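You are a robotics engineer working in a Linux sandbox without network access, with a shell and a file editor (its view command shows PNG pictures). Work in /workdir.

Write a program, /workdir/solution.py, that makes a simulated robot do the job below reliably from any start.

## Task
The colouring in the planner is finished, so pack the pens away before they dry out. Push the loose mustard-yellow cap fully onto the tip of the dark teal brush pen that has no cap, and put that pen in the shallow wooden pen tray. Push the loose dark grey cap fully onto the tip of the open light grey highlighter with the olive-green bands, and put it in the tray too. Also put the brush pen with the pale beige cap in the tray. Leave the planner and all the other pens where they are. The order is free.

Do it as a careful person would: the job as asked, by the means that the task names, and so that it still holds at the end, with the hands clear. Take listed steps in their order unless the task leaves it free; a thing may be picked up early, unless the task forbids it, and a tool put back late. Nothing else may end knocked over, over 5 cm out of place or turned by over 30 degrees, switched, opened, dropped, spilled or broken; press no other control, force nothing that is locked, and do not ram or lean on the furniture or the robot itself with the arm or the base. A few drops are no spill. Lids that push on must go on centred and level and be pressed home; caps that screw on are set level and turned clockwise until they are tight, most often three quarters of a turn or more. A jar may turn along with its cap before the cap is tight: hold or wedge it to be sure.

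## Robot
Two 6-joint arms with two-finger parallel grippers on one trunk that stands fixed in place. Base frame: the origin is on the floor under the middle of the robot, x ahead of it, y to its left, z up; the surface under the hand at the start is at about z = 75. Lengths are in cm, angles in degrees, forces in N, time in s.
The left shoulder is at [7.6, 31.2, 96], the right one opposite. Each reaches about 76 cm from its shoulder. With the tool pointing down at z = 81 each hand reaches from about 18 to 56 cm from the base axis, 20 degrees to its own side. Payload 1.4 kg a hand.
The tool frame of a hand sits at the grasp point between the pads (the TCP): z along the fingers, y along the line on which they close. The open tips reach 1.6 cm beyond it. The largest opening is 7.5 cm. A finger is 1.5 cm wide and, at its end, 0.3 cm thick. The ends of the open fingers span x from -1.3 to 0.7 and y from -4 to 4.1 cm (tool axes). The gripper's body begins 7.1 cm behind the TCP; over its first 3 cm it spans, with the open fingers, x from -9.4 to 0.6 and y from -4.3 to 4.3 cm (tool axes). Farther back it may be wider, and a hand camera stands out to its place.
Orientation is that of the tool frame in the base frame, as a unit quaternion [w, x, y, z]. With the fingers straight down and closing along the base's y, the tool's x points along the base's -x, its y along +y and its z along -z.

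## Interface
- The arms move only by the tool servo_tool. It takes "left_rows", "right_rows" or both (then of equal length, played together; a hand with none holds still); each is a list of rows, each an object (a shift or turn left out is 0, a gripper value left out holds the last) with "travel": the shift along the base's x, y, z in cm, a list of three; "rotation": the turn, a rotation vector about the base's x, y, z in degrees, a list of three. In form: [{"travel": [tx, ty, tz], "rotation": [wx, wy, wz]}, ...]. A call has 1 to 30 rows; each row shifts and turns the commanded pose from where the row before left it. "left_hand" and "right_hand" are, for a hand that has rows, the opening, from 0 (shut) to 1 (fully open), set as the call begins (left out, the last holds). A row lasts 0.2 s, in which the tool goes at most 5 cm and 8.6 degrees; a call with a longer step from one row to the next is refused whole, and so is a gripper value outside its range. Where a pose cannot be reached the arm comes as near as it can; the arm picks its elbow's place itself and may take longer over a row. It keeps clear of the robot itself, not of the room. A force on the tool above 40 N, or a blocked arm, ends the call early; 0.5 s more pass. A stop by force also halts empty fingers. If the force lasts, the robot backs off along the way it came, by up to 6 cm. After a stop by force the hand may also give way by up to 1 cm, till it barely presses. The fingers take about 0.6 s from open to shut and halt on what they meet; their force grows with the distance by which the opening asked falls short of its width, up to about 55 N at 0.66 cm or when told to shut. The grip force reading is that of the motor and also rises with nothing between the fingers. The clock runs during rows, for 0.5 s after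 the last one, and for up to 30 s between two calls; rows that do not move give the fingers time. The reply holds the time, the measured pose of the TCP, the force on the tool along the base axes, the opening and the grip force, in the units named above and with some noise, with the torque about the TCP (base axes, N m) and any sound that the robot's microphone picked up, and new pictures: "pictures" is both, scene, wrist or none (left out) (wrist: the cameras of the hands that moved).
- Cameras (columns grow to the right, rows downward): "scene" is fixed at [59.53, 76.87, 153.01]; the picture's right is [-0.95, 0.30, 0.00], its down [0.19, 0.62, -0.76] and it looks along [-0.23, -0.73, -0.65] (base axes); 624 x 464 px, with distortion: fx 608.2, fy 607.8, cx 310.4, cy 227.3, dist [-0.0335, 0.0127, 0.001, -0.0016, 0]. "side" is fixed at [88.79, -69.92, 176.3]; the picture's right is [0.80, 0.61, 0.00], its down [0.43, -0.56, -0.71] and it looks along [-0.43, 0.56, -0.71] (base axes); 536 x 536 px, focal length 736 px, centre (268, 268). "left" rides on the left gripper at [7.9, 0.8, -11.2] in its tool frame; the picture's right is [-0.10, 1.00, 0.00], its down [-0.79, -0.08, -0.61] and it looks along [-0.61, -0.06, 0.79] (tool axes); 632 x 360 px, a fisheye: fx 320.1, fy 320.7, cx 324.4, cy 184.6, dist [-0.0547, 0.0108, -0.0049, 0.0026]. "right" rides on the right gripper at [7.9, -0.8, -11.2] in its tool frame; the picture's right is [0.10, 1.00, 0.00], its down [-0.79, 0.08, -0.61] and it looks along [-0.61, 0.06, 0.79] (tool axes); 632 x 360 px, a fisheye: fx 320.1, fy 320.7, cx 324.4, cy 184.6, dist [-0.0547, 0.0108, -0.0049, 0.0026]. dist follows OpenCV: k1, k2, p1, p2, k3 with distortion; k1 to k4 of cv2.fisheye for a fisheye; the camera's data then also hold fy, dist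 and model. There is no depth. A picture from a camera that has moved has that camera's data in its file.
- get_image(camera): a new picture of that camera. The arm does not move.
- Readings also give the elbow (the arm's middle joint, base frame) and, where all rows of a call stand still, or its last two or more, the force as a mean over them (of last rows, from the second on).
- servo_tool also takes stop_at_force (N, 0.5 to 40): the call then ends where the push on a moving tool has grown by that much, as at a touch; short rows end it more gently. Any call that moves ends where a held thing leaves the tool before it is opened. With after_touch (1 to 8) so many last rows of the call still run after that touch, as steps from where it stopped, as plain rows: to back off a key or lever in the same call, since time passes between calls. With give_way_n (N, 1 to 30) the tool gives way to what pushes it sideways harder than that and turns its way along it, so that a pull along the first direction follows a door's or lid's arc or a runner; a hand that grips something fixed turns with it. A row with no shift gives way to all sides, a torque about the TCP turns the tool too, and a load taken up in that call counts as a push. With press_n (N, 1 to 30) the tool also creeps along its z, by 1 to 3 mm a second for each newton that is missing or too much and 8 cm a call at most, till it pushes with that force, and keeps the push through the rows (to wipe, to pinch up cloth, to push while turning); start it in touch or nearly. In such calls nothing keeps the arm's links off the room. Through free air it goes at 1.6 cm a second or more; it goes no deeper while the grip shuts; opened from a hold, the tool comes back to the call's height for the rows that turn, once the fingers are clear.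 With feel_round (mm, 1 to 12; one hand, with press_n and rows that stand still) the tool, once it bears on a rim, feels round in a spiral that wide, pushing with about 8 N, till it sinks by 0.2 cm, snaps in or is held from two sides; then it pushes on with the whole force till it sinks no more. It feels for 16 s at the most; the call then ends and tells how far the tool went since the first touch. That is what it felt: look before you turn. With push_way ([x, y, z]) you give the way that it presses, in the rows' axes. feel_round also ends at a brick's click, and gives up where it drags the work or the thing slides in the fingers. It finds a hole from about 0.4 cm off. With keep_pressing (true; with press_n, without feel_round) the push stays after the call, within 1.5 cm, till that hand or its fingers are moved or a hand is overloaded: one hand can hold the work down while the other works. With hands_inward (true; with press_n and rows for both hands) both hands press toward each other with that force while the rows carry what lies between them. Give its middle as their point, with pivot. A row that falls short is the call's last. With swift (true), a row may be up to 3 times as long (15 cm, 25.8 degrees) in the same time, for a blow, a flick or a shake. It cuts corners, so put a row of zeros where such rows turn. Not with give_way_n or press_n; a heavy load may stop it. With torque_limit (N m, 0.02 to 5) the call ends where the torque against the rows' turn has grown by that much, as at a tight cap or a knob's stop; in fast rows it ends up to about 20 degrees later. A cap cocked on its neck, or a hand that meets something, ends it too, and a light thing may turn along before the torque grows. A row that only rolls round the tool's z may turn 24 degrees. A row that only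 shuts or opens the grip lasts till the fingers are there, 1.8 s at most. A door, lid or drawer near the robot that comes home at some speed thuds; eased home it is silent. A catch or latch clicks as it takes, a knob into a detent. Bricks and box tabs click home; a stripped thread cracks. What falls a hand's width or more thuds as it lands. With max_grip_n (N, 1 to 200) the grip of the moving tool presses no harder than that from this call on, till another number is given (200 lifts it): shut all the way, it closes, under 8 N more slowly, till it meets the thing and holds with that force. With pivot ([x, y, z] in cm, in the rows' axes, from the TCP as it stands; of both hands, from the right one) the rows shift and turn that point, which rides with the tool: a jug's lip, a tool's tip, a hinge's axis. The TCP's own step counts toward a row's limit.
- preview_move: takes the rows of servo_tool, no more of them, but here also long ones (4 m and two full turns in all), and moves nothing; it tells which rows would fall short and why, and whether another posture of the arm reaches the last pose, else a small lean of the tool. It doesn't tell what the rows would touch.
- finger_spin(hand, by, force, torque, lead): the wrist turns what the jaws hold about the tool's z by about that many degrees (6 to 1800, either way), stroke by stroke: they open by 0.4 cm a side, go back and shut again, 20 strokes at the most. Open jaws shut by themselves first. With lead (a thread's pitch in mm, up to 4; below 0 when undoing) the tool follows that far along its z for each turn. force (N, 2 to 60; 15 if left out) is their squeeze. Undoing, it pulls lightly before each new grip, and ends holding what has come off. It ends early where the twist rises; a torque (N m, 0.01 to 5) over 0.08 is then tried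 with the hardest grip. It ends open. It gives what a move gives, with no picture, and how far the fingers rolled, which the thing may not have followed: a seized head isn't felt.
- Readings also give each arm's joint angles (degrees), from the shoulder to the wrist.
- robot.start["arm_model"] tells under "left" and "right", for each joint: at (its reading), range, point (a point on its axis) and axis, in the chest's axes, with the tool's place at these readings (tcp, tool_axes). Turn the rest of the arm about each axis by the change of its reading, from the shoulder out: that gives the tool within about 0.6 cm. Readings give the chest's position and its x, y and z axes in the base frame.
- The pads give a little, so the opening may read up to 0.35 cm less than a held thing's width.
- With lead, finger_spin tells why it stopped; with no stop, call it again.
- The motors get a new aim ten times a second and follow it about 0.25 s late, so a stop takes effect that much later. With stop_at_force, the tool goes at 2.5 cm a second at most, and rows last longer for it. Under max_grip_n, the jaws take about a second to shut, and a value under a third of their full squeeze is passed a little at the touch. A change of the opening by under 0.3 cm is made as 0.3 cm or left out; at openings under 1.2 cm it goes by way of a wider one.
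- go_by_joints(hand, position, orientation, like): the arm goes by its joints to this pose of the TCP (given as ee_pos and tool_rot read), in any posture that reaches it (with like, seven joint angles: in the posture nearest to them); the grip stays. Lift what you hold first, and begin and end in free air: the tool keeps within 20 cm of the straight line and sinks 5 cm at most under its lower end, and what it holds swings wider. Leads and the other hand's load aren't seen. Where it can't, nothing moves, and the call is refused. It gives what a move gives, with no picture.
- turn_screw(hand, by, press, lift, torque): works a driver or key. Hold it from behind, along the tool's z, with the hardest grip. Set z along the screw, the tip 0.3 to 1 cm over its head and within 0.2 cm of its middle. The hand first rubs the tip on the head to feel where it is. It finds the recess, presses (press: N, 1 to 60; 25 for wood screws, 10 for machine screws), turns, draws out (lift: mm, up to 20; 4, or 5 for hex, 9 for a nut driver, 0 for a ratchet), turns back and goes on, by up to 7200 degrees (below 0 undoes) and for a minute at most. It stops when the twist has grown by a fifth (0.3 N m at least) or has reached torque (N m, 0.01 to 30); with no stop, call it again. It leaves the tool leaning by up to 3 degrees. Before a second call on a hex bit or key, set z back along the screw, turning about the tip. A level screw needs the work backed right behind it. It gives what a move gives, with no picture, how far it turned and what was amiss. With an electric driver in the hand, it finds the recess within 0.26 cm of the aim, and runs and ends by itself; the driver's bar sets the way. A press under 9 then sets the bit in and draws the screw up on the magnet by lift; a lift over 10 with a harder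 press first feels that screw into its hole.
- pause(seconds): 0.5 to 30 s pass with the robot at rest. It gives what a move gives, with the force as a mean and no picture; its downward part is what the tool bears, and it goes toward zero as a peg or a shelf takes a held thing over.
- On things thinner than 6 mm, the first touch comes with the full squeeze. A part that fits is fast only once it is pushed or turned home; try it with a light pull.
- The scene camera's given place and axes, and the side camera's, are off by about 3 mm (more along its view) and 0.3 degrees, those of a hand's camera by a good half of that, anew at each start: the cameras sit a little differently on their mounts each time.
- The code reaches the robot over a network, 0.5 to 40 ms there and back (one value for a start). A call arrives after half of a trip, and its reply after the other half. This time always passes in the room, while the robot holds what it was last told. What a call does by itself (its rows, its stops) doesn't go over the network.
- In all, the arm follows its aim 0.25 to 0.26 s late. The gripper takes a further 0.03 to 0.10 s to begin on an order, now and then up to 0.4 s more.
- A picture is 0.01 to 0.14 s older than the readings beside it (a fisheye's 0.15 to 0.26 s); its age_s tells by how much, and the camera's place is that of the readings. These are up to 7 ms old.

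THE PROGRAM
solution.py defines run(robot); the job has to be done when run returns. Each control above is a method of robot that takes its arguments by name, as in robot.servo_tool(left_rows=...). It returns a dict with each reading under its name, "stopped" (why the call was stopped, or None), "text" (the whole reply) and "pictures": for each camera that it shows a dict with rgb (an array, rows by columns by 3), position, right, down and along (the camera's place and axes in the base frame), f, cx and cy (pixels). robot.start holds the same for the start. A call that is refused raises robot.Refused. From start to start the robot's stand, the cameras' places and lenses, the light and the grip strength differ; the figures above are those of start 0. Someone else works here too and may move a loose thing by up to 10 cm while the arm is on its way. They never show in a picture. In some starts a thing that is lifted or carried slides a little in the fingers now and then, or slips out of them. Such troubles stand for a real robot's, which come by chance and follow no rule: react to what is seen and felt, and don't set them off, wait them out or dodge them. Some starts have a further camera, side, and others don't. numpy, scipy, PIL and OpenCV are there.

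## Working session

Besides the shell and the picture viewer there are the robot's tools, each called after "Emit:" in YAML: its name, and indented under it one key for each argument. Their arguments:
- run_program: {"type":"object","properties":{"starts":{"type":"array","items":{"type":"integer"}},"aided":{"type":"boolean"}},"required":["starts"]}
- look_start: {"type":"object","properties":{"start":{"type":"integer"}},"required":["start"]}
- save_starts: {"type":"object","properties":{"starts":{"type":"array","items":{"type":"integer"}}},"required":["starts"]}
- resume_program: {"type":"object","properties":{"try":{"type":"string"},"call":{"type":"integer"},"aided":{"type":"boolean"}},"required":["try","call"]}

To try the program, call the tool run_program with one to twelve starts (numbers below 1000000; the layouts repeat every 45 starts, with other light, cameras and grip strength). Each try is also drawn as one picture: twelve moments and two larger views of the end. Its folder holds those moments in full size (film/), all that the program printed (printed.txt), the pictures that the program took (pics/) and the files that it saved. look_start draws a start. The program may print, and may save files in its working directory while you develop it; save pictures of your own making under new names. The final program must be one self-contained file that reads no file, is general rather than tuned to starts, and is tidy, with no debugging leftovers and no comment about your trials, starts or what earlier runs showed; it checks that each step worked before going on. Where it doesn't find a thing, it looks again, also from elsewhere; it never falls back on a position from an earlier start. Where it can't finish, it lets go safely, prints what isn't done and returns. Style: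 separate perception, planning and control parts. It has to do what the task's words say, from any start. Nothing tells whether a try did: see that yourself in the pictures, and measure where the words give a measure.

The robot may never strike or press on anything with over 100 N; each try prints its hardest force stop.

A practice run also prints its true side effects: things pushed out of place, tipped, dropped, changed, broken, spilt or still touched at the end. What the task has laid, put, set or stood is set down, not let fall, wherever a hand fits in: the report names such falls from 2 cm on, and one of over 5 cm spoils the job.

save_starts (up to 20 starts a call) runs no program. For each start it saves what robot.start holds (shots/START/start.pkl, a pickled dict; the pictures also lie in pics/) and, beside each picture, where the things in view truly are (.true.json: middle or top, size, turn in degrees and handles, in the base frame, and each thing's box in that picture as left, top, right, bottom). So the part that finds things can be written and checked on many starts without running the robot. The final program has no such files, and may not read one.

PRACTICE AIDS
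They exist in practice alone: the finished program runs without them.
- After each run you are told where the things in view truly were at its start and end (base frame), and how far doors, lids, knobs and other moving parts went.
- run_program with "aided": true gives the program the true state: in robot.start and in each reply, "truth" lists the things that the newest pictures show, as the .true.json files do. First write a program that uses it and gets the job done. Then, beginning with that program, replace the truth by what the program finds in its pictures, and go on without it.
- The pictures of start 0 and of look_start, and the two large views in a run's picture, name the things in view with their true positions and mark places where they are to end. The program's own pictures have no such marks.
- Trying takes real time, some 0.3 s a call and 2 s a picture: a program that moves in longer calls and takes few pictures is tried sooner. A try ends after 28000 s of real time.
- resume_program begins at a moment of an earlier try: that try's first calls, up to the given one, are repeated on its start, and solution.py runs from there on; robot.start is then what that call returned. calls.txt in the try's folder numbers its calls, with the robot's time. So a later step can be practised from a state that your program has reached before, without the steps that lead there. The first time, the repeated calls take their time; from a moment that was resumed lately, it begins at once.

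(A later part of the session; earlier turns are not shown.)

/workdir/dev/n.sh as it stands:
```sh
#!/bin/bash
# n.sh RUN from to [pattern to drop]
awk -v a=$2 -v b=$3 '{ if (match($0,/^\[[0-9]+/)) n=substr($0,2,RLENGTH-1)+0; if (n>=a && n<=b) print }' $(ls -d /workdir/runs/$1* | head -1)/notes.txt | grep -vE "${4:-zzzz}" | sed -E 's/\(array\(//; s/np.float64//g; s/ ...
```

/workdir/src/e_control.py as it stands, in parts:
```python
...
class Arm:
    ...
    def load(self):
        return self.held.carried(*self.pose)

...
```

View /workdir/runs/025_start104/film/11_751s.png

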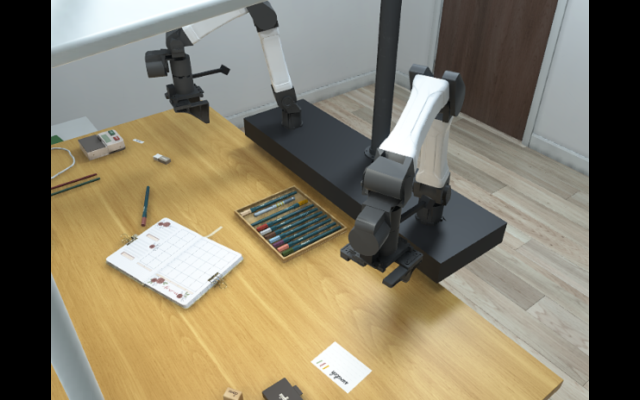

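```bash
cd /workdir; dev/n.sh 024_start44 228 250; python3 - <<'EOF'
import pickle,glob
log=pickle.load(open('runs/024_start44/log.pkl','rb'))
for i in range(225,252):
    n,k,o=log[i]
    r=[(t['name'],t.get('centre'),t.get('now'),t.get('yaw'),t.get('tilt')) for t in o.get('truth',[]) if t['name'].startswith(('binder','sand'))]
    print(i,k.get('pictures',''),o['left_ee_pos'],o['right_ee_pos'],r if k.get('pictures') else '')
EOF
```

```text
[228 t524] glide left [ 0.07 0.07 -0.04]
[229 t526] glide left [ 0.17 0.06 -0.2 ]
[229 t526] tucked capped brush pen mid [32.44 -4.14 76. ] hd 179.9 rise -0.0
[230 t528] glide left [0.14 0.04 0.43]
[230 t528] land -0.07
[232 t533] glide left [ 0.06 0.05 -0.07]
[234 t535] spot capped brush pen mid [32.57 -4.15 76. ] hd -179.8 rise -0.0 sure 1.00 moved [ 0.14 -0.01 -0. ] T [33. , -4.1, 76.1]), 90.0, 90)
[234 t535] TAKE beige-capped pen left back 8.1 way [-0.91 -0. 0.41]
[236 t541] spot beige-capped pen mid [57.71 16.24 75.5 ] hd -23.6 rise -0.0 sure 1.00 moved [-0.33 0.28 0. ] T [57.4, 16. , 75.5]), -114.0, 90)
[238 t545] glide left [-0.12 0.02 -0.1 ]
[239 t545] spot beige-capped pen mid [57.68 16.19 75.5 ] hd -23.8 rise -0.0 sure 0.84 moved [-0.03 -0.05 0. ] T [57.4, 16. , 75.5]), -114.0, 90)
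[241 t549] glide left [-0. -0. -0.1]
[242 t552] glide left [-0.1 -0.01 0.13]
[242 t552] land -0.37
[244 t556] glide left [-0.23 0.07 -0.52]
[245 t557] load beige-capped pen mid [57.57 16.26 78.96] hd -24.5 rise -0.6 sup 1.00 [6.] 0 back 8.08>8.06 T [57.2, 16.2, 79.3]), -114.0, 90)
[247 t562] load beige-capped pen mid [29.85 41.59 83.68] hd 9.5 rise -24.2 sup 1.00 [6.] 0 back 8.08>8.08 T [29.8, 41.3, 84.1]), -81.0, 114)
[247 t562] width 0.88
[247 t562] PUT left beige-capped pen mid [32.88 -9.66 76. ] hd -0.1 rise 0.0
[249 t569] load beige-capped pen mid [32.79 -9.61 80.87] hd -1.0 rise -0.1 sup 1.00 [6.] 0 back 8.08>8.07 T [32.4, -9.6, 81.1]), -91.0, 90)
225 wrist [29.58, -3.59, 80.03] [31.11, -42.63, 92.68] [('sand brush pen', [57.4, 16.0, 75.5], None, -114.0, 90)]
226  [29.4, -3.43, 79.58] [31.1, -42.64, 92.68] 
227  [29.89, -3.31, 79.0] [31.1, -42.64, 92.68] 
228  [30.12, -3.38, 78.29] [31.1, -42.64, 92.68] 
229  [29.03, -3.37, 78.14] [31.07, -42.65, 92.68] 
230  [29.1, -3.42, 77.69] [31.07, -42.65, 92.68] 
231  [29.09, -3.44, 77.68] [31.06, -42.65, 92.69] 
232  [29.19, -3.33, 81.91] [31.06, -42.65, 92.69] 
233  [29.17, -3.29, 81.95] [31.06, -42.65, 92.69] 
234 wrist [29.17, -3.29, 81.95] [31.05, -42.65, 92.69] [('sand brush pen', [57.4, 16.0, 75.5], None, -114.0, 90)]
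235  [59.11, 15.51, 81.46] [31.05, -42.66, 92.69] 
236 wrist [59.11, 15.51, 81.48] [31.04, -42.66, 92.69] [('sand brush pen', [57.4, 16.0, 75.5], None, -114.0, 90), ('sand pen cap', [64.3, 13.0, 75.6], None, -114.0, 90), ('binder clip lever', [60.1, 8.1, 76.5], 32.9, None, None)]
237  [58.9, 15.8, 79.52] [31.04, -42.66, 92.69] 
238  [58.56, 15.79, 78.72] [31.04, -42.66, 92.7] 
239 wrist [58.57, 15.76, 78.75] [31.04, -42.66, 92.7] [('sand brush pen', [57.4, 16.0, 75.5], None, -114.0, 90), ('sand pen cap', [64.3, 13.0, 75.6], None, -114.0, 90), ('binder clip lever', [60.1, 8.1, 76.5], 32.9, None, None)]
240  [58.68, 15.65, 77.9] [31.03, -42.66, 92.7] 
241  [58.64, 15.72, 78.03] [31.03, -42.66, 92.7] 
242  [58.54, 15.7, 76.26] [31.03, -42.66, 92.7] 
243  [58.8, 15.73, 76.29] [31.03, -42.66, 92.7] 
244  [58.58, 15.83, 80.08] [31.02, -42.66, 92.7] 
245 wrist [58.58, 15.83, 80.09] [31.02, -42.66, 92.71] [('sand brush pen', [57.2, 16.2, 79.3], None, -114.0, 90), ('sand pen cap', [64.1, 13.0, 79.3], None, -114.0, 90), ('binder clip lever', [60.1, 8.1, 76.5], 32.4, None, None)]
246  [31.37, 41.43, 84.79] [31.02, -42.66, 92.71] 
247 wrist [31.37, 41.43, 84.79] [31.02, -42.66, 92.71] [('sand brush pen', [29.8, 41.3, 84.1], None, -81.0, 114), ('sand pen cap', [36.6, 42.4, 81.0], None, -81.0, 114)]
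248  [33.89, -8.87, 82.5] [31.02, -42.68, 92.7] 
249 wrist [33.89, -8.87, 82.5] [31.02, -42.68, 92.7] [('sand brush pen', [32.4, -9.6, 81.1], None, -91.0, 90), ('sand pen cap', [40.0, -9.7, 81.1], None, -91.0, 90)]
250  [33.89, -8.83, 79.78] [31.02, -42.68, 92.71] 
251  [33.85, -8.81, 79.66] [31.02, -42.67, 92.71] 
```

Emit:
run_program:
  starts: [2317,48122,90563,131004,275381,360918,444447,518260,627733,719086,833351,954272]
  aided: false

```text
start 2317: the program ran to its end; ended at 928 s after 445 calls; force stops 0; side effects: none; picture: runs/026_start2317/film.png
truly, at the start (base frame, cm): ochre brush pen middle [44.0, 21.0, 75.5], turned -90.0 degrees; pen tray top [28.0, 0.0, 75.5], turned -90.0 degrees; olive highlighter middle [28.8, -23.0, 75.5], turned -90.0 degrees; sand brush pen middle [52.4, 16.0, 75.5], turned -114.0 degrees; moss brush pen middle [27.5, 10.6, 76.0], turned -90.0 degrees; coral brush pen middle [27.6, 8.5, 76.0], turned -90.0 degrees; moss pen cap middle [35.0, 10.6, 76.1], turned -90.0 degrees; plum brush pen middle [27.7, 6.5, 76.0], turned -90.0 degrees; coral pen cap middle [35.1, 8.5, 76.1], turned -90.0 degrees; plum pen cap middle [35.2, 6.5, 76.1], turned -90.0 degrees; brick brush pen middle [27.5, -1.7, 76.0], turned -90.0 degrees; sky brush pen middle [27.5, 4.4, 76.0], turned -90.0 degrees; ochre pen cap middle [32.6, 28.0, 75.6], turned -90.0 degrees; mist brush pen middle [27.7, 0.3, 76.0], turned -90.0 degrees; sky pen cap middle [35.0, 4.4, 76.1], turned -90.0 degrees; cocoa brush pen middle [27.6, 2.4, 76.0], turned -90.0 degrees
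truly, at the end (base frame, cm): ochre brush pen middle [28.1, -4.4, 76.1], turned 90.0 degrees; pen tray top [28.0, 0.0, 75.5], turned -90.0 degrees; olive highlighter middle [28.4, -7.0, 76.1], turned -91.0 degrees; sand brush pen middle [27.1, -10.0, 76.0], turned -90.0 degrees; eraser middle [43.0, -52.0, 75.6], turned -70.0 degrees; swatch card middle [46.0, 45.0, 75.0], its own corners [[41.6, 49.7, 75.0], [43.1, 39.3, 75.0], [50.4, 40.3, 75.0], [48.9, 50.7, 75.0]], 100% lying open; rose brush pen middle [56.7, -31.7, 75.5], turned 154.0 degrees; ink pad lid middle [59.9, 45.0, 76.4], turned to -0.0 degrees (shut 0.0, open 175.0); sepia ink pad middle [60.0, 45.0, 75.6], turned -90.0 degrees; misspelt label middle [44.5, -69.0, 75.0], turned -66.0 degrees; shopping card middle [54.0, 63.0, 75.0], its own corners [[50.8, 68.5, 75.0], [49.9, 58.1, 75.0], [57.2, 57.4, 75.0], [58.2, 67.9, 75.0]], 100% lying open; moss pen cap middle [35.0, 10.6, 76.1], turned -90.0 degrees; sand pen cap middle [34.6, -10.0, 76.1], turned -90.0 degrees; moss brush pen middle [27.4, 10.6, 76.0], turned -90.0 degrees; coral pen cap middle [35.1, 8.5, 76.1], turned -90.0 degrees; coral brush pen middle [27.5, 8.5, 76.0], turned -90.0 degrees
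truly, parts that move: binder clip lever turns from 0 (shut) to 67 (open) degrees: 32.9 at the start, 32.9 to 32.9 on the way, 32.9 at the end; ink pad lid turns from 0 (shut) to 175 (open) degrees: -0 at the start, -0 to -0 on the way, -0 at the end; label printer's power key slides from 0 (shut) to 2 (open) mm: -0 at the start, -0 to -0 on the way, -0 at the end; binder clip lever turns from 0 (shut) to 68 (open) degrees: 31.4 at the start, 31.4 to 31.4 on the way, 31.4 at the end; planner cover turns from 0 (shut) to 180 (open) degrees: 177.9 at the start, 177.9 to 177.9 on the way, 177.9 at the end
Trouble: the mustard cap does not go on.
All three pens lie capped in the tray.

start 48122: the program ran to its end; ended at 665 s after 294 calls; force stops 0; side effects: none; picture: runs/026_start48122/film.png
truly, at the start (base frame, cm): ochre brush pen middle [49.0, 16.0, 75.5], turned -90.0 degrees; pen tray top [33.0, -5.0, 75.5], turned -90.0 degrees; olive highlighter middle [33.8, -28.0, 75.5], turned -90.0 degrees; sand brush pen middle [57.4, 11.0, 75.5], turned -114.0 degrees; brick brush pen middle [32.4, -6.7, 76.0], turned -90.0 degrees; mist brush pen middle [32.6, -4.7, 76.0], turned -90.0 degrees; pen tray middle [33.0, -5.0, 75.8], turned -90.0 degrees; cocoa brush pen middle [32.5, -2.6, 76.0], turned -90.0 degrees; brick pen cap middle [40.0, -6.7, 76.1], turned -90.0 degrees; sky brush pen middle [32.5, -0.6, 76.0], turned -90.0 degrees; mist pen cap middle [40.2, -4.7, 76.1], turned -90.0 degrees; cocoa pen cap middle [40.1, -2.6, 76.1], turned -90.0 degrees; plum brush pen middle [32.7, 1.5, 76.0], turned -90.0 degrees; sky pen cap middle [40.0, -0.6, 76.1], turned -90.0 degrees; coral brush pen middle [32.6, 3.5, 76.0], turned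 -90.0 degrees; ochre pen cap middle [37.6, 23.0, 75.6], turned -90.0 degrees
truly, at the end (base frame, cm): ochre brush pen middle [33.1, -9.3, 76.1], turned 90.0 degrees; pen tray top [33.0, -5.0, 75.5], turned -90.0 degrees; olive highlighter middle [33.3, -11.9, 76.1], turned -90.0 degrees; sand brush pen middle [32.4, -14.9, 76.0], turned -91.0 degrees; swatch card middle [51.0, 40.0, 75.0], its own corners [[46.6, 44.7, 75.0], [48.1, 34.3, 75.0], [55.4, 35.3, 75.0], [53.9, 45.7, 75.0]], 100% lying open; eraser middle [48.0, -57.0, 75.6], turned -70.0 degrees; sand pen cap middle [39.9, -14.9, 76.1], turned -91.0 degrees; olive highlighter cap middle [27.7, -12.1, 76.1], turned 90.0 degrees; rose brush pen middle [61.7, -36.7, 75.5], turned 154.0 degrees; shopping card middle [59.0, 58.0, 75.0], its own corners [[55.8, 63.5, 75.0], [54.9, 53.1, 75.0], [62.2, 52.4, 75.0], [63.2, 62.9, 75.0]], 100% lying open; ochre pen cap middle [25.5, -9.3, 76.1], turned -91.0 degrees; ink pad lid middle [64.9, 40.0, 76.4], turned to -0.0 degrees (shut 0.0, open 175.0); sepia ink pad middle [65.0, 40.0, 75.6], turned -90.0 degrees; brick brush pen middle [32.4, -6.7, 76.0], turned -90.0 degrees; bookmark ribbon middle [51.9, -13.9, 75.1], its own corners [[55.2, -13.4, 75.6], [55.0, -12.6, 75.6], [48.6, -14.4, 75.0], [48.9, -15.2, 75.0]], 100% lying open; moss brush pen middle [32.4, 5.6, 76.0], turned -90.0 degrees
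truly, parts that move: binder clip lever turns from 0 (shut) to 67 (open) degrees: 32.9 at the start, 32.9 to 32.9 on the way, 32.9 at the end; ink pad lid turns from 0 (shut) to 175 (open) degrees: -0 at the start, -0 to -0 on the way, -0 at the end; planner cover turns from 0 (shut) to 180 (open) degrees: 177.9 at the start, 177.9 to 177.9 on the way, 177.9 at the end; binder clip lever turns from 0 (shut) to 68 (open) degrees: 31.4 at the start, 31.4 to 31.4 on the way, 31.4 at the end
All three pens lie capped in the tray.

start 90563: the program ran to its end; ended at 647 s after 287 calls; force stops 0; side effects: none; picture: runs/026_start90563/film.png
truly, at the start (base frame, cm): ochre brush pen middle [49.0, 21.0, 75.5], turned -90.0 degrees; pen tray top [33.0, 0.0, 75.5], turned -90.0 degrees; olive highlighter middle [33.8, -23.0, 75.5], turned -90.0 degrees; sand brush pen middle [57.4, 16.0, 75.5], turned -114.0 degrees; moss brush pen middle [32.5, 10.6, 76.0], turned -90.0 degrees; moss pen cap middle [40.0, 10.6, 76.1], turned -90.0 degrees; brick brush pen middle [32.5, -1.7, 76.0], turned -90.0 degrees; coral brush pen middle [32.6, 8.5, 76.0], turned -90.0 degrees; coral pen cap middle [40.1, 8.5, 76.1], turned -90.0 degrees; ochre pen cap middle [37.6, 28.0, 75.6], turned -90.0 degrees; mist brush pen middle [32.7, 0.3, 76.0], turned -90.0 degrees; plum brush pen middle [32.7, 6.5, 76.0], turned -90.0 degrees; plum pen cap middle [40.2, 6.5, 76.1], turned -90.0 degrees; pen tray middle [33.0, 0.0, 75.8], turned -90.0 degrees; brick pen cap middle [40.0, -1.7, 76.1], turned -90.0 degrees; cocoa brush pen middle [32.6, 2.4, 76.0], turned -90.0 degrees
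truly, at the end (base frame, cm): ochre brush pen middle [33.9, -4.4, 76.1], turned 90.0 degrees; pen tray top [33.0, 0.0, 75.5], turned -90.0 degrees; olive highlighter middle [33.6, -7.1, 76.1], turned -90.0 degrees; sand brush pen middle [33.0, -9.9, 76.0], turned -90.0 degrees; eraser middle [48.0, -52.0, 75.6], turned -70.0 degrees; swatch card middle [51.0, 45.0, 75.0], its own corners [[46.6, 49.7, 75.0], [48.1, 39.3, 75.0], [55.4, 40.3, 75.0], [53.9, 50.7, 75.0]], 100% lying open; moss brush pen middle [32.5, 10.6, 76.0], turned -90.0 degrees; rose brush pen middle [61.7, -31.7, 75.5], turned 154.0 degrees; moss pen cap middle [40.0, 10.6, 76.1], turned -90.0 degrees; sand pen cap middle [40.5, -10.0, 76.1], turned -90.0 degrees; ink pad lid middle [64.9, 45.0, 76.4], turned to -0.0 degrees (shut 0.0, open 175.0); coral brush pen middle [32.6, 8.6, 76.0], turned -90.0 degrees; misspelt label middle [49.5, -69.0, 75.0], turned -66.0 degrees; sepia ink pad middle [65.0, 45.0, 75.6], turned -90.0 degrees; olive highlighter cap middle [28.0, -7.2, 76.1], turned 90.0 degrees; coral pen cap middle [40.1, 8.6, 76.1], turned -90.0 degrees
truly, parts that move: binder clip lever turns from 0 (shut) to 67 (open) degrees: 32.9 at the start, 32.9 to 32.9 on the way, 32.9 at the end; ink pad lid turns from 0 (shut) to 175 (open) degrees: -0 at the start, -0 to -0 on the way, -0 at the end; binder clip lever turns from 0 (shut) to 68 (open) degrees: 31.4 at the start, 31.4 to 31.4 on the way, 31.4 at the end; planner cover turns from 0 (shut) to 180 (open) degrees: 177.9 at the start, 177.9 to 177.9 on the way, 177.9 at the end
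All three pens lie capped in the tray.

start 131004: the program ran to its end; ended at 663 s after 295 calls; force stops 0; side effects: none; picture: runs/026_start131004/film.png
truly, at the start (base frame, cm): ochre brush pen middle [49.0, 16.0, 75.5], turned -90.0 degrees; pen tray top [33.0, -5.0, 75.5], turned -90.0 degrees; olive highlighter middle [33.8, -28.0, 75.5], turned -90.0 degrees; sand brush pen middle [57.4, 11.0, 75.5], turned -114.0 degrees; brick brush pen middle [32.4, -6.7, 76.0], turned -90.0 degrees; brick pen cap middle [40.0, -6.7, 76.1], turned -90.0 degrees; mist brush pen middle [32.6, -4.7, 76.0], turned -90.0 degrees; pen tray middle [33.0, -5.0, 75.8], turned -90.0 degrees; mist pen cap middle [40.2, -4.7, 76.1], turned -90.0 degrees; olive highlighter cap middle [40.0, -35.9, 76.8], turned -90.0 degrees; cocoa brush pen middle [32.5, -2.6, 76.0], turned -90.0 degrees; cocoa pen cap middle [40.1, -2.6, 76.1], turned -90.0 degrees; sky brush pen middle [32.5, -0.6, 76.0], turned -90.0 degrees; bookmark ribbon middle [51.9, -13.9, 75.1], its own corners [[55.2, -13.4, 75.6], [55.0, -12.6, 75.6], [48.6, -14.4, 75.0], [48.9, -15.2, 75.0]], 100% lying open; sky pen cap middle [40.0, -0.6, 76.1], turned -90.0 degrees; plum brush pen middle [32.7, 1.5, 76.0], turned -90.0 degrees
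truly, at the end (base frame, cm): ochre brush pen middle [33.0, -9.4, 76.1], turned 91.0 degrees; pen tray top [32.9, -5.0, 75.5], turned -90.0 degrees; olive highlighter middle [33.4, -11.9, 76.1], turned -90.0 degrees; sand brush pen middle [31.9, -14.8, 76.0], turned -90.0 degrees; swatch card middle [51.0, 40.0, 75.0], its own corners [[46.6, 44.7, 75.0], [48.1, 34.3, 75.0], [55.4, 35.3, 75.0], [53.9, 45.7, 75.0]], 100% lying open; eraser middle [48.0, -57.0, 75.6], turned -70.0 degrees; sand pen cap middle [39.5, -14.7, 76.1], turned -90.0 degrees; olive highlighter cap middle [27.7, -12.0, 76.1], turned 90.0 degrees; rose brush pen middle [61.7, -36.7, 75.5], turned 154.0 degrees; ochre pen cap middle [25.5, -9.4, 76.1], turned -89.0 degrees; shopping card middle [59.0, 58.0, 75.0], its own corners [[55.8, 63.5, 75.0], [54.9, 53.1, 75.0], [62.2, 52.4, 75.0], [63.2, 62.9, 75.0]], 100% lying open; ink pad lid middle [64.9, 40.0, 76.4], turned to -0.0 degrees (shut 0.0, open 175.0); sepia ink pad middle [65.0, 40.0, 75.6], turned -90.0 degrees; brick brush pen middle [32.3, -6.7, 76.0], turned -90.0 degrees; bookmark ribbon middle [51.9, -13.9, 75.1], its own corners [[55.2, -13.4, 75.6], [55.0, -12.6, 75.6], [48.6, -14.4, 75.0], [48.9, -15.2, 75.0]], 100% lying open; brick pen cap middle [39.9, -6.7, 76.1], turned -90.0 degrees
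truly, parts that move: binder clip lever turns from 0 (shut) to 67 (open) degrees: 32.9 at the start, 32.9 to 32.9 on the way, 32.9 at the end; ink pad lid turns from 0 (shut) to 175 (open) degrees: -0 at the start, -0 to -0 on the way, -0 at the end; planner cover turns from 0 (shut) to 180 (open) degrees: 177.9 at the start, 177.9 to 177.9 on the way, 177.9 at the end; binder clip lever turns from 0 (shut) to 68 (open) degrees: 31.4 at the start, 31.4 to 31.4 on the way, 31.4 at the end
All three pens lie capped in the tray.

start 275381: the program ran to its end; ended at 681 s after 308 calls; force stops 0; side effects: none; picture: runs/026_start275381/film.png
truly, at the start (base frame, cm): ochre brush pen middle [49.0, 21.0, 75.5], turned -90.0 degrees; pen tray top [33.0, 0.0, 75.5], turned -90.0 degrees; olive highlighter middle [33.8, -23.0, 75.5], turned -90.0 degrees; sand brush pen middle [57.4, 16.0, 75.5], turned -114.0 degrees; brick brush pen middle [32.5, -1.7, 76.0], turned -90.0 degrees; mist brush pen middle [32.7, 0.3, 76.0], turned -90.0 degrees; pen tray middle [33.0, 0.0, 75.8], turned -90.0 degrees; brick pen cap middle [40.0, -1.7, 76.1], turned -90.0 degrees; cocoa brush pen middle [32.6, 2.4, 76.0], turned -90.0 degrees; mist pen cap middle [40.2, 0.3, 76.1], turned -90.0 degrees; sky brush pen middle [32.5, 4.4, 76.0], turned -90.0 degrees; cocoa pen cap middle [40.1, 2.4, 76.1], turned -90.0 degrees; olive highlighter cap middle [40.0, -30.9, 76.8], turned -90.0 degrees; plum brush pen middle [32.7, 6.5, 76.0], turned -90.0 degrees; sky pen cap middle [40.0, 4.4, 76.1], turned -90.0 degrees; coral brush pen middle [32.6, 8.5, 76.0], turned -90.0 degrees
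truly, at the end (base frame, cm): ochre brush pen middle [33.1, -4.3, 76.1], turned 90.0 degrees; pen tray top [33.0, 0.0, 75.5], turned -90.0 degrees; olive highlighter middle [33.5, -7.0, 76.1], turned -91.0 degrees; sand brush pen middle [32.9, -9.6, 76.0], turned -90.0 degrees; eraser middle [48.0, -52.0, 75.6], turned -70.0 degrees; swatch card middle [51.0, 45.0, 75.0], its own corners [[46.6, 49.7, 75.0], [48.1, 39.3, 75.0], [55.4, 40.3, 75.0], [53.9, 50.7, 75.0]], 100% lying open; moss brush pen middle [32.4, 10.6, 76.0], turned -90.0 degrees; rose brush pen middle [61.7, -31.7, 75.5], turned 154.0 degrees; moss pen cap middle [40.0, 10.6, 76.1], turned -90.0 degrees; misspelt label middle [49.5, -69.0, 75.0], turned -66.0 degrees; coral brush pen middle [32.5, 8.6, 76.0], turned -90.0 degrees; ink pad lid middle [64.9, 45.0, 76.4], turned to -0.0 degrees (shut 0.0, open 175.0); sand pen cap middle [40.5, -9.6, 76.1], turned -90.0 degrees; sepia ink pad middle [65.0, 45.0, 75.6], turned -90.0 degrees; coral pen cap middle [40.1, 8.6, 76.1], turned -90.0 degrees; label printer's power key middle [56.6, -68.4, 78.8], slid to -0.0 (shut 0.0, open 0.2)
truly, parts that move: label printer's power key slides from 0 (shut) to 2 (open) mm: -0 at the start, -0 to -0 on the way, -0 at the end; print key slides from 0 (shut) to 2 (open) mm: -0 at the start, -0 to -0 on the way, -0 at the end; binder clip lever turns from 0 (shut) to 67 (open) degrees: 32.9 at the start, 32.9 to 32.9 on the way, 32.9 at the end; ink pad lid turns from 0 (shut) to 175 (open) degrees: -0 at the start, -0 to -0 on the way, -0 at the end; binder clip lever turns from 0 (shut) to 68 (open) degrees: 31.4 at the start, 31.4 to 31.4 on the way, 31.4 at the end; planner cover turns from 0 (shut)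 to 180 (open) degrees: 177.9 at the start, 177.9 to 177.9 on the way, 177.9 at the end
All three pens lie capped in the tray.

start 360918: the program ran to its end; ended at 870 s after 393 calls; force stops 0; side effects: none; picture: runs/026_start360918/film.png
truly, at the start (base frame, cm): ochre brush pen middle [44.0, 21.0, 75.5], turned -90.0 degrees; pen tray top [28.0, 0.0, 75.5], turned -90.0 degrees; olive highlighter middle [28.8, -23.0, 75.5], turned -90.0 degrees; sand brush pen middle [52.4, 16.0, 75.5], turned -114.0 degrees; brick pen cap middle [35.0, -1.7, 76.1], turned -90.0 degrees; brick brush pen middle [27.5, -1.7, 76.0], turned -90.0 degrees; mist pen cap middle [35.2, 0.3, 76.1], turned -90.0 degrees; mist brush pen middle [27.7, 0.3, 76.0], turned -90.0 degrees; pen tray middle [28.0, 0.0, 75.8], turned -90.0 degrees; cocoa pen cap middle [35.1, 2.4, 76.1], turned -90.0 degrees; cocoa brush pen middle [27.6, 2.4, 76.0], turned -90.0 degrees; sky pen cap middle [35.0, 4.4, 76.1], turned -90.0 degrees; sky brush pen middle [27.5, 4.4, 76.0], turned -90.0 degrees; bookmark ribbon middle [46.9, -8.9, 75.1], its own corners [[50.2, -8.4, 75.6], [50.0, -7.6, 75.6], [43.6, -9.4, 75.0], [43.9, -10.2, 75.0]], 100% lying open; plum pen cap middle [35.2, 6.5, 76.1], turned -90.0 degrees; plum brush pen middle [27.7, 6.5, 76.0], turned -90.0 degrees
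truly, at the end (base frame, cm): ochre brush pen middle [28.9, -9.9, 76.1], turned 90.0 degrees; pen tray top [28.0, -0.1, 75.5], turned -90.0 degrees; olive highlighter middle [28.6, -7.3, 76.1], turned -90.0 degrees; sand brush pen middle [27.9, -4.7, 76.0], turned -90.0 degrees; eraser middle [43.0, -52.0, 75.6], turned -70.0 degrees; swatch card middle [46.0, 45.0, 75.0], its own corners [[41.6, 49.7, 75.0], [43.1, 39.3, 75.0], [50.4, 40.3, 75.0], [48.9, 50.7, 75.0]], 100% lying open; rose brush pen middle [56.7, -31.7, 75.5], turned 154.0 degrees; ink pad lid middle [59.9, 45.0, 76.4], turned to -0.0 degrees (shut 0.0, open 175.0); sepia ink pad middle [60.0, 45.0, 75.6], turned -90.0 degrees; misspelt label middle [44.5, -69.0, 75.0], turned -66.0 degrees; moss pen cap middle [35.0, 10.5, 76.1], turned -90.0 degrees; moss brush pen middle [27.4, 10.5, 76.0], turned -90.0 degrees; label printer's power key middle [51.6, -68.4, 78.8], slid to -0.0 (shut 0.0, open 0.2); coral pen cap middle [35.1, 8.5, 76.1], turned -90.0 degrees; coral brush pen middle [27.5, 8.5, 76.0], turned -90.0 degrees; ochre pen cap middle [21.4, -9.9, 76.1], turned 90.0 degrees
truly, parts that move: label printer's power key slides from 0 (shut) to 2 (open) mm: -0 at the start, -0 to -0 on the way, -0 at the end; print key slides from 0 (shut) to 2 (open) mm: -0 at the start, -0 to -0 on the way, -0 at the end; binder clip lever turns from 0 (shut) to 67 (open) degrees: 32.9 at the start, 32.2 to 33.7 on the way, 32.6 at the end; ink pad lid turns from 0 (shut) to 175 (open) degrees: -0 at the start, -0 to -0 on the way, -0 at the end; binder clip lever turns from 0 (shut) to 68 (open) degrees: 31.4 at the start, 31.4 to 31.4 on the way, 31.4 at the end; planner cover turns from 0 (shut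) to 180 (open) degrees: 177.9 at the start, 177.9 to 177.9 on the way, 177.9 at the end
Trouble: a move was cut short: stopped in row 14 (left hand): the held thing left the tool; the commanded pose is now the measured one.
All three pens lie capped in the tray.

start 444447: the program ran to its end; ended at 663 s after 293 calls; force stops 0; side effects: none; picture: runs/026_start444447/film.png
truly, at the start (base frame, cm): ochre brush pen middle [49.0, 16.0, 75.5], turned -90.0 degrees; pen tray top [33.0, -5.0, 75.5], turned -90.0 degrees; olive highlighter middle [33.8, -28.0, 75.5], turned -90.0 degrees; sand brush pen middle [57.4, 11.0, 75.5], turned -114.0 degrees; brick brush pen middle [32.4, -6.7, 76.0], turned -90.0 degrees; brick pen cap middle [40.0, -6.7, 76.1], turned -90.0 degrees; olive highlighter cap middle [40.0, -35.9, 76.8], turned -90.0 degrees; mist brush pen middle [32.6, -4.7, 76.0], turned -90.0 degrees; pen tray middle [33.0, -5.0, 75.8], turned -90.0 degrees; mist pen cap middle [40.2, -4.7, 76.1], turned -90.0 degrees; cocoa brush pen middle [32.5, -2.6, 76.0], turned -90.0 degrees; cocoa pen cap middle [40.1, -2.6, 76.1], turned -90.0 degrees; sky brush pen middle [32.5, -0.6, 76.0], turned -90.0 degrees; bookmark ribbon middle [51.9, -13.9, 75.1], its own corners [[55.2, -13.4, 75.6], [55.0, -12.6, 75.6], [48.6, -14.4, 75.0], [48.9, -15.2, 75.0]], 100% lying open; sky pen cap middle [40.0, -0.6, 76.1], turned -90.0 degrees; plum brush pen middle [32.7, 1.5, 76.0], turned -90.0 degrees
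truly, at the end (base frame, cm): ochre brush pen middle [33.2, -9.3, 76.1], turned 90.0 degrees; pen tray top [33.0, -5.1, 75.5], turned -90.0 degrees; olive highlighter middle [33.5, -12.0, 76.1], turned -90.0 degrees; sand brush pen middle [32.9, -14.8, 76.0], turned -90.0 degrees; swatch card middle [51.0, 40.0, 75.0], its own corners [[46.6, 44.7, 75.0], [48.1, 34.3, 75.0], [55.4, 35.3, 75.0], [53.9, 45.7, 75.0]], 100% lying open; sand pen cap middle [40.5, -14.8, 76.1], turned -90.0 degrees; olive highlighter cap middle [27.9, -11.9, 76.1], turned -90.0 degrees; rose brush pen middle [61.7, -36.7, 75.5], turned 154.0 degrees; ochre pen cap middle [25.6, -9.2, 76.1], turned -91.0 degrees; shopping card middle [59.0, 58.0, 75.0], its own corners [[55.8, 63.5, 75.0], [54.9, 53.1, 75.0], [62.2, 52.4, 75.0], [63.2, 62.9, 75.0]], 100% lying open; ink pad lid middle [64.9, 40.0, 76.4], turned to -0.0 degrees (shut 0.0, open 175.0); sepia ink pad middle [65.0, 40.0, 75.6], turned -90.0 degrees; brick brush pen middle [32.4, -6.7, 76.0], turned -90.0 degrees; bookmark ribbon middle [51.9, -13.9, 75.1], its own corners [[55.2, -13.4, 75.6], [55.0, -12.6, 75.6], [48.6, -14.4, 75.0], [48.9, -15.2, 75.0]], 100% lying open; brick pen cap middle [40.0, -6.7, 76.1], turned -90.0 degrees; pen tray middle [33.0, -5.1, 75.8], turned -90.0 degrees
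truly, parts that move: binder clip lever turns from 0 (shut) to 67 (open) degrees: 32.9 at the start, 32.9 to 32.9 on the way, 32.9 at the end; ink pad lid turns from 0 (shut) to 175 (open) degrees: -0 at the start, -0 to -0 on the way, -0 at the end; planner cover turns from 0 (shut) to 180 (open) degrees: 177.9 at the start, 177.9 to 177.9 on the way, 177.9 at the end; binder clip lever turns from 0 (shut) to 68 (open) degrees: 31.4 at the start, 31.4 to 31.4 on the way, 31.4 at the end
All three pens lie capped in the tray.

start 518260: the program ran to its end; ended at 686 s after 300 calls; force stops 0; side effects: none; picture: runs/026_start518260/film.png
truly, at the start (base frame, cm): ochre brush pen middle [49.0, 21.0, 75.5], turned -90.0 degrees; pen tray top [33.0, 0.0, 75.5], turned -90.0 degrees; olive highlighter middle [33.8, -23.0, 75.5], turned -90.0 degrees; sand brush pen middle [57.4, 16.0, 75.5], turned -114.0 degrees; brick brush pen middle [32.5, -1.7, 76.0], turned -90.0 degrees; mist brush pen middle [32.7, 0.3, 76.0], turned -90.0 degrees; pen tray middle [33.0, 0.0, 75.8], turned -90.0 degrees; brick pen cap middle [40.0, -1.7, 76.1], turned -90.0 degrees; cocoa brush pen middle [32.6, 2.4, 76.0], turned -90.0 degrees; mist pen cap middle [40.2, 0.3, 76.1], turned -90.0 degrees; sky brush pen middle [32.5, 4.4, 76.0], turned -90.0 degrees; cocoa pen cap middle [40.1, 2.4, 76.1], turned -90.0 degrees; plum brush pen middle [32.7, 6.5, 76.0], turned -90.0 degrees; sky pen cap middle [40.0, 4.4, 76.1], turned -90.0 degrees; plum pen cap middle [40.2, 6.5, 76.1], turned -90.0 degrees; coral brush pen middle [32.6, 8.5, 76.0], turned -90.0 degrees
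truly, at the end (base frame, cm): ochre brush pen middle [33.9, -4.3, 76.1], turned 89.0 degrees; pen tray top [33.0, 0.0, 75.5], turned -90.0 degrees; olive highlighter middle [33.5, -7.6, 76.1], turned -90.0 degrees; sand brush pen middle [32.9, -9.8, 76.0], turned -90.0 degrees; swatch card middle [51.0, 45.0, 75.0], its own corners [[46.6, 49.7, 75.0], [48.1, 39.3, 75.0], [55.4, 40.3, 75.0], [53.9, 50.7, 75.0]], 100% lying open; eraser middle [48.0, -52.0, 75.6], turned -70.0 degrees; moss brush pen middle [32.4, 10.6, 76.0], turned -90.0 degrees; rose brush pen middle [61.7, -31.7, 75.5], turned 154.0 degrees; moss pen cap middle [40.0, 10.6, 76.1], turned -90.0 degrees; ink pad lid middle [64.9, 45.0, 76.4], turned to -0.0 degrees (shut 0.0, open 175.0); coral brush pen middle [32.5, 8.6, 76.0], turned -90.0 degrees; sand pen cap middle [40.5, -9.8, 76.1], turned -90.0 degrees; misspelt label middle [49.5, -69.0, 75.0], turned -66.0 degrees; sepia ink pad middle [65.0, 45.0, 75.6], turned -90.0 degrees; olive highlighter cap middle [27.9, -7.6, 76.0], turned 90.0 degrees; coral pen cap middle [40.1, 8.6, 76.1], turned -90.0 degrees
truly, parts that move: label printer's power key slides from 0 (shut) to 2 (open) mm: -0 at the start, -0 to -0 on the way, -0 at the end; print key slides from 0 (shut) to 2 (open) mm: -0 at the start, -0 to -0 on the way, -0 at the end; binder clip lever turns from 0 (shut) to 67 (open) degrees: 32.9 at the start, 32.9 to 32.9 on the way, 32.9 at the end; ink pad lid turns from 0 (shut) to 175 (open) degrees: -0 at the start, -0 to -0 on the way, -0 at the end; binder clip lever turns from 0 (shut) to 68 (open) degrees: 31.4 at the start, 31.4 to 31.4 on the way, 31.4 at the end; planner cover turns from 0 (shut) to 180 (open) degrees: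 177.9 at the start, 177.9 to 177.9 on the way, 177.9 at the end
All three pens lie capped in the tray.

start 627733: the program ran to its end; ended at 736 s after 334 calls; force stops 0; side effects: none; picture: runs/026_start627733/film.png
truly, at the start (base frame, cm): ochre brush pen middle [44.0, 21.0, 75.5], turned -90.0 degrees; pen tray top [28.0, 0.0, 75.5], turned -90.0 degrees; olive highlighter middle [28.8, -23.0, 75.5], turned -90.0 degrees; sand brush pen middle [52.4, 16.0, 75.5], turned -114.0 degrees; brick pen cap middle [35.0, -1.7, 76.1], turned -90.0 degrees; brick brush pen middle [27.5, -1.7, 76.0], turned -90.0 degrees; mist pen cap middle [35.2, 0.3, 76.1], turned -90.0 degrees; mist brush pen middle [27.7, 0.3, 76.0], turned -90.0 degrees; pen tray middle [28.0, 0.0, 75.8], turned -90.0 degrees; cocoa pen cap middle [35.1, 2.4, 76.1], turned -90.0 degrees; cocoa brush pen middle [27.6, 2.4, 76.0], turned -90.0 degrees; sky pen cap middle [35.0, 4.4, 76.1], turned -90.0 degrees; sky brush pen middle [27.5, 4.4, 76.0], turned -90.0 degrees; plum pen cap middle [35.2, 6.5, 76.1], turned -90.0 degrees; bookmark ribbon middle [46.9, -8.9, 75.1], its own corners [[50.2, -8.4, 75.6], [50.0, -7.5, 75.6], [43.6, -9.4, 75.0], [43.9, -10.2, 75.0]], 100% lying open; plum brush pen middle [27.7, 6.5, 76.0], turned -90.0 degrees
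truly, at the end (base frame, cm): ochre brush pen middle [29.0, -4.5, 76.1], turned 90.0 degrees; pen tray top [28.0, 0.0, 75.5], turned -90.0 degrees; olive highlighter middle [28.8, -7.5, 76.1], turned -90.0 degrees; sand brush pen middle [28.0, -10.0, 76.0], turned -90.0 degrees; eraser middle [43.0, -52.0, 75.6], turned -70.0 degrees; swatch card middle [46.0, 45.0, 75.0], its own corners [[41.6, 49.7, 75.0], [43.1, 39.3, 75.0], [50.4, 40.3, 75.0], [48.9, 50.7, 75.0]], 100% lying open; rose brush pen middle [56.7, -31.7, 75.5], turned 154.0 degrees; ink pad lid middle [59.9, 45.0, 76.4], turned to -0.0 degrees (shut 0.0, open 175.0); sepia ink pad middle [60.0, 45.0, 75.6], turned -90.0 degrees; misspelt label middle [44.5, -69.0, 75.0], turned -66.0 degrees; moss brush pen middle [27.5, 10.6, 76.0], turned -90.0 degrees; moss pen cap middle [35.0, 10.6, 76.1], turned -90.0 degrees; shopping card middle [54.0, 63.0, 75.0], its own corners [[50.8, 68.6, 75.0], [49.9, 58.1, 75.0], [57.2, 57.4, 75.0], [58.1, 67.9, 75.0]], 100% lying open; sand pen cap middle [35.5, -10.1, 76.1], turned -90.0 degrees; coral brush pen middle [27.6, 8.6, 76.0], turned -90.0 degrees; coral pen cap middle [35.1, 8.6, 76.1], turned -90.0 degrees
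truly, parts that move: ink pad lid turns from 0 (shut) to 175 (open) degrees: -0 at the start, -0 to -0 on the way, -0 at the end; label printer's power key slides from 0 (shut) to 2 (open) mm: -0 at the start, -0 to -0 on the way, -0 at the end; print key slides from 0 (shut) to 2 (open) mm: -0 at the start, -0 to -0 on the way, -0 at the end; binder clip lever turns from 0 (shut) to 67 (open) degrees: 32.9 at the start, 32.9 to 32.9 on the way, 32.9 at the end; binder clip lever turns from 0 (shut) to 68 (open) degrees: 31.4 at the start, 31.4 to 31.4 on the way, 31.4 at the end; planner cover turns from 0 (shut) to 180 (open) degrees: 177.9 at the start, 177.9 to 177.9 on the way, 177.9 at the end
All three pens lie capped in the tray.

start 719086: the program ran to its end; ended at 812 s after 379 calls; force stops 0; side effects: none; picture: runs/026_start719086/film.png
truly, at the start (base frame, cm): ochre brush pen middle [44.0, 21.0, 75.5], turned -90.0 degrees; pen tray top [28.0, 0.0, 75.5], turned -90.0 degrees; olive highlighter middle [28.8, -23.0, 75.5], turned -90.0 degrees; sand brush pen middle [52.4, 16.0, 75.5], turned -114.0 degrees; brick pen cap middle [35.0, -1.7, 76.1], turned -90.0 degrees; brick brush pen middle [27.5, -1.7, 76.0], turned -90.0 degrees; mist pen cap middle [35.2, 0.3, 76.1], turned -90.0 degrees; mist brush pen middle [27.7, 0.3, 76.0], turned -90.0 degrees; pen tray middle [28.0, 0.0, 75.8], turned -90.0 degrees; cocoa pen cap middle [35.1, 2.4, 76.1], turned -90.0 degrees; cocoa brush pen middle [27.6, 2.4, 76.0], turned -90.0 degrees; sky pen cap middle [35.0, 4.4, 76.1], turned -90.0 degrees; moss brush pen middle [27.5, 10.6, 76.0], turned -90.0 degrees; bookmark ribbon middle [46.9, -8.9, 75.1], its own corners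 [[50.2, -8.4, 75.6], [50.0, -7.6, 75.6], [43.6, -9.4, 75.0], [43.9, -10.2, 75.0]], 100% lying open; sky brush pen middle [27.5, 4.4, 76.0], turned -90.0 degrees; moss pen cap middle [35.0, 10.6, 76.1], turned -90.0 degrees
truly, at the end (base frame, cm): ochre brush pen middle [28.9, -4.4, 76.1], turned 89.0 degrees; pen tray top [28.0, 0.0, 75.5], turned -90.0 degrees; olive highlighter middle [28.7, -7.2, 76.1], turned -90.0 degrees; sand brush pen middle [27.1, -10.0, 76.0], turned -90.0 degrees; eraser middle [43.0, -52.0, 75.6], turned -70.0 degrees; swatch card middle [46.0, 45.0, 75.0], its own corners [[41.6, 49.7, 75.0], [43.1, 39.3, 75.0], [50.4, 40.3, 75.0], [48.9, 50.7, 75.0]], 100% lying open; rose brush pen middle [56.7, -31.7, 75.5], turned 154.0 degrees; ink pad lid middle [59.9, 45.0, 76.4], turned to -0.0 degrees (shut 0.0, open 175.0); sepia ink pad middle [60.0, 45.0, 75.6], turned -90.0 degrees; misspelt label middle [44.5, -69.0, 75.0], turned -66.0 degrees; moss pen cap middle [35.0, 10.6, 76.1], turned -90.0 degrees; moss brush pen middle [27.4, 10.6, 76.0], turned -90.0 degrees; sand pen cap middle [34.6, -10.0, 76.1], turned -90.0 degrees; label printer's power key middle [51.6, -68.4, 78.8], slid to -0.0 (shut 0.0, open 0.2); coral pen cap middle [35.1, 8.5, 76.1], turned -90.0 degrees; coral brush pen middle [27.5, 8.5, 76.0], turned -90.0 degrees
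truly, parts that move: binder clip lever turns from 0 (shut) to 67 (open) degrees: 32.9 at the start, 32.6 to 32.9 on the way, 32.6 at the end; ink pad lid turns from 0 (shut) to 175 (open) degrees: -0 at the start, -0 to -0 on the way, -0 at the end; label printer's power key slides from 0 (shut) to 2 (open) mm: -0 at the start, -0 to -0 on the way, -0 at the end; binder clip lever turns from 0 (shut) to 68 (open) degrees: 31.4 at the start, 31.4 to 31.4 on the way, 31.4 at the end; planner cover turns from 0 (shut) to 180 (open) degrees: 177.9 at the start, 177.9 to 177.9 on the way, 177.9 at the end
All three pens lie capped in the tray.

start 833351: the program ran to its end; ended at 653 s after 290 calls; force stops 0; side effects: none; picture: runs/026_start833351/film.png
truly, at the start (base frame, cm): ochre brush pen middle [49.0, 21.0, 75.5], turned -90.0 degrees; pen tray top [33.0, 0.0, 75.5], turned -90.0 degrees; olive highlighter middle [33.8, -23.0, 75.5], turned -90.0 degrees; sand brush pen middle [57.4, 16.0, 75.5], turned -114.0 degrees; brick brush pen middle [32.5, -1.7, 76.0], turned -90.0 degrees; mist brush pen middle [32.7, 0.3, 76.0], turned -90.0 degrees; cocoa brush pen middle [32.6, 2.4, 76.0], turned -90.0 degrees; pen tray middle [33.0, 0.0, 75.8], turned -90.0 degrees; sky brush pen middle [32.5, 4.4, 76.0], turned -90.0 degrees; brick pen cap middle [40.0, -1.7, 76.1], turned -90.0 degrees; plum brush pen middle [32.7, 6.5, 76.0], turned -90.0 degrees; mist pen cap middle [40.2, 0.3, 76.1], turned -90.0 degrees; coral brush pen middle [32.6, 8.5, 76.0], turned -90.0 degrees; cocoa pen cap middle [40.1, 2.4, 76.1], turned -90.0 degrees; sky pen cap middle [40.0, 4.4, 76.1], turned -90.0 degrees; moss brush pen middle [32.5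, 10.6, 76.0], turned -90.0 degrees
truly, at the end (base frame, cm): ochre brush pen middle [33.1, -4.6, 76.1], turned 90.0 degrees; pen tray top [33.0, 0.0, 75.5], turned -90.0 degrees; olive highlighter middle [33.5, -7.2, 76.1], turned -90.0 degrees; sand brush pen middle [32.8, -10.2, 76.0], turned -90.0 degrees; eraser middle [48.0, -52.0, 75.6], turned -70.0 degrees; swatch card middle [51.0, 45.0, 75.0], its own corners [[46.6, 49.7, 75.0], [48.1, 39.3, 75.0], [55.4, 40.3, 75.0], [53.9, 50.7, 75.0]], 100% lying open; moss brush pen middle [32.4, 10.5, 76.0], turned -90.0 degrees; rose brush pen middle [61.7, -31.7, 75.5], turned 154.0 degrees; moss pen cap middle [40.0, 10.5, 76.1], turned -90.0 degrees; sand pen cap middle [40.4, -10.2, 76.1], turned -90.0 degrees; misspelt label middle [49.5, -69.0, 75.0], turned -66.0 degrees; coral brush pen middle [32.5, 8.5, 76.0], turned -90.0 degrees; ink pad lid middle [64.9, 45.0, 76.4], turned to -0.0 degrees (shut 0.0, open 175.0); sepia ink pad middle [65.0, 45.0, 75.6], turned -90.0 degrees; olive highlighter cap middle [27.9, -7.3, 76.1], turned 90.0 degrees; coral pen cap middle [40.1, 8.5, 76.1], turned -90.0 degrees
truly, parts that move: label printer's power key slides from 0 (shut) to 2 (open) mm: -0 at the start, -0 to -0 on the way, -0 at the end; print key slides from 0 (shut) to 2 (open) mm: -0 at the start, -0 to -0 on the way, -0 at the end; binder clip lever turns from 0 (shut) to 67 (open) degrees: 32.9 at the start, 32.9 to 32.9 on the way, 32.9 at the end; ink pad lid turns from 0 (shut) to 175 (open) degrees: -0 at the start, -0 to -0 on the way, -0 at the end; binder clip lever turns from 0 (shut) to 68 (open) degrees: 31.4 at the start, 31.4 to 31.4 on the way, 31.4 at the end; planner cover turns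 from 0 (shut) to 180 (open) degrees: 177.9 at the start, 177.9 to 177.9 on the way, 177.9 at the end
All three pens lie capped in the tray.

start 954272: the program ran to its end; ended at 731 s after 327 calls; force stops 0; side effects: none; picture: runs/026_start954272/film.png
truly, at the start (base frame, cm): ochre brush pen middle [44.0, 21.0, 75.5], turned -90.0 degrees; pen tray top [28.0, 0.0, 75.5], turned -90.0 degrees; olive highlighter middle [28.8, -23.0, 75.5], turned -90.0 degrees; sand brush pen middle [52.4, 16.0, 75.5], turned -114.0 degrees; moss pen cap middle [35.0, 10.6, 76.1], turned -90.0 degrees; ochre pen cap middle [32.6, 28.0, 75.6], turned -90.0 degrees; coral pen cap middle [35.1, 8.5, 76.1], turned -90.0 degrees; brick brush pen middle [27.5, -1.7, 76.0], turned -90.0 degrees; moss brush pen middle [27.5, 10.6, 76.0], turned -90.0 degrees; brick pen cap middle [35.0, -1.7, 76.1], turned -90.0 degrees; plum pen cap middle [35.2, 6.5, 76.1], turned -90.0 degrees; coral brush pen middle [27.6, 8.5, 76.0], turned -90.0 degrees; mist brush pen middle [27.7, 0.3, 76.0], turned -90.0 degrees; pen tray middle [28.0, 0.0, 75.8], turned -90.0 degrees; mist pen cap middle [35.2, 0.3, 76.1], turned -90.0 degrees; sky pen cap middle [35.0, 4.4, 76.1], turned -90.0 degrees
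truly, at the end (base frame, cm): ochre brush pen middle [28.9, -4.3, 76.1], turned 90.0 degrees; pen tray top [28.0, 0.0, 75.5], turned -90.0 degrees; olive highlighter middle [28.6, -7.2, 76.1], turned -90.0 degrees; sand brush pen middle [27.9, -10.0, 76.0], turned -90.0 degrees; eraser middle [43.0, -52.0, 75.6], turned -70.0 degrees; swatch card middle [46.0, 45.0, 75.0], its own corners [[41.6, 49.7, 75.0], [43.1, 39.3, 75.0], [50.4, 40.3, 75.0], [48.9, 50.7, 75.0]], 100% lying open; rose brush pen middle [56.7, -31.7, 75.5], turned 154.0 degrees; ink pad lid middle [59.9, 45.0, 76.4], turned to -0.0 degrees (shut 0.0, open 175.0); sepia ink pad middle [60.0, 45.0, 75.6], turned -90.0 degrees; misspelt label middle [44.5, -69.0, 75.0], turned -66.0 degrees; sand pen cap middle [35.4, -10.1, 76.1], turned -90.0 degrees; moss pen cap middle [35.0, 10.6, 76.1], turned -90.0 degrees; moss brush pen middle [27.4, 10.6, 76.0], turned -90.0 degrees; coral pen cap middle [35.1, 8.6, 76.1], turned -90.0 degrees; coral brush pen middle [27.5, 8.6, 76.0], turned -90.0 degrees; olive highlighter cap middle [23.0, -7.3, 76.1], turned 90.0 degrees
truly, parts that move: binder clip lever turns from 0 (shut) to 67 (open) degrees: 32.9 at the start, 32.9 to 32.9 on the way, 32.9 at the end; ink pad lid turns from 0 (shut) to 175 (open) degrees: -0 at the start, -0 to -0 on the way, -0 at the end; label printer's power key slides from 0 (shut) to 2 (open) mm: -0 at the start, -0 to -0 on the way, -0 at the end; binder clip lever turns from 0 (shut) to 68 (open) degrees: 31.4 at the start, 31.4 to 31.4 on the way, 31.4 at the end; print key slides from 0 (shut) to 2 (open) mm: -0 at the start, -0 to -0 on the way, -0 at the end; planner cover turns from 0 (shut) to 180 (open) degrees: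 177.9 at the start, 177.9 to 177.9 on the way, 177.9 at the end
All three pens lie capped in the tray.
```

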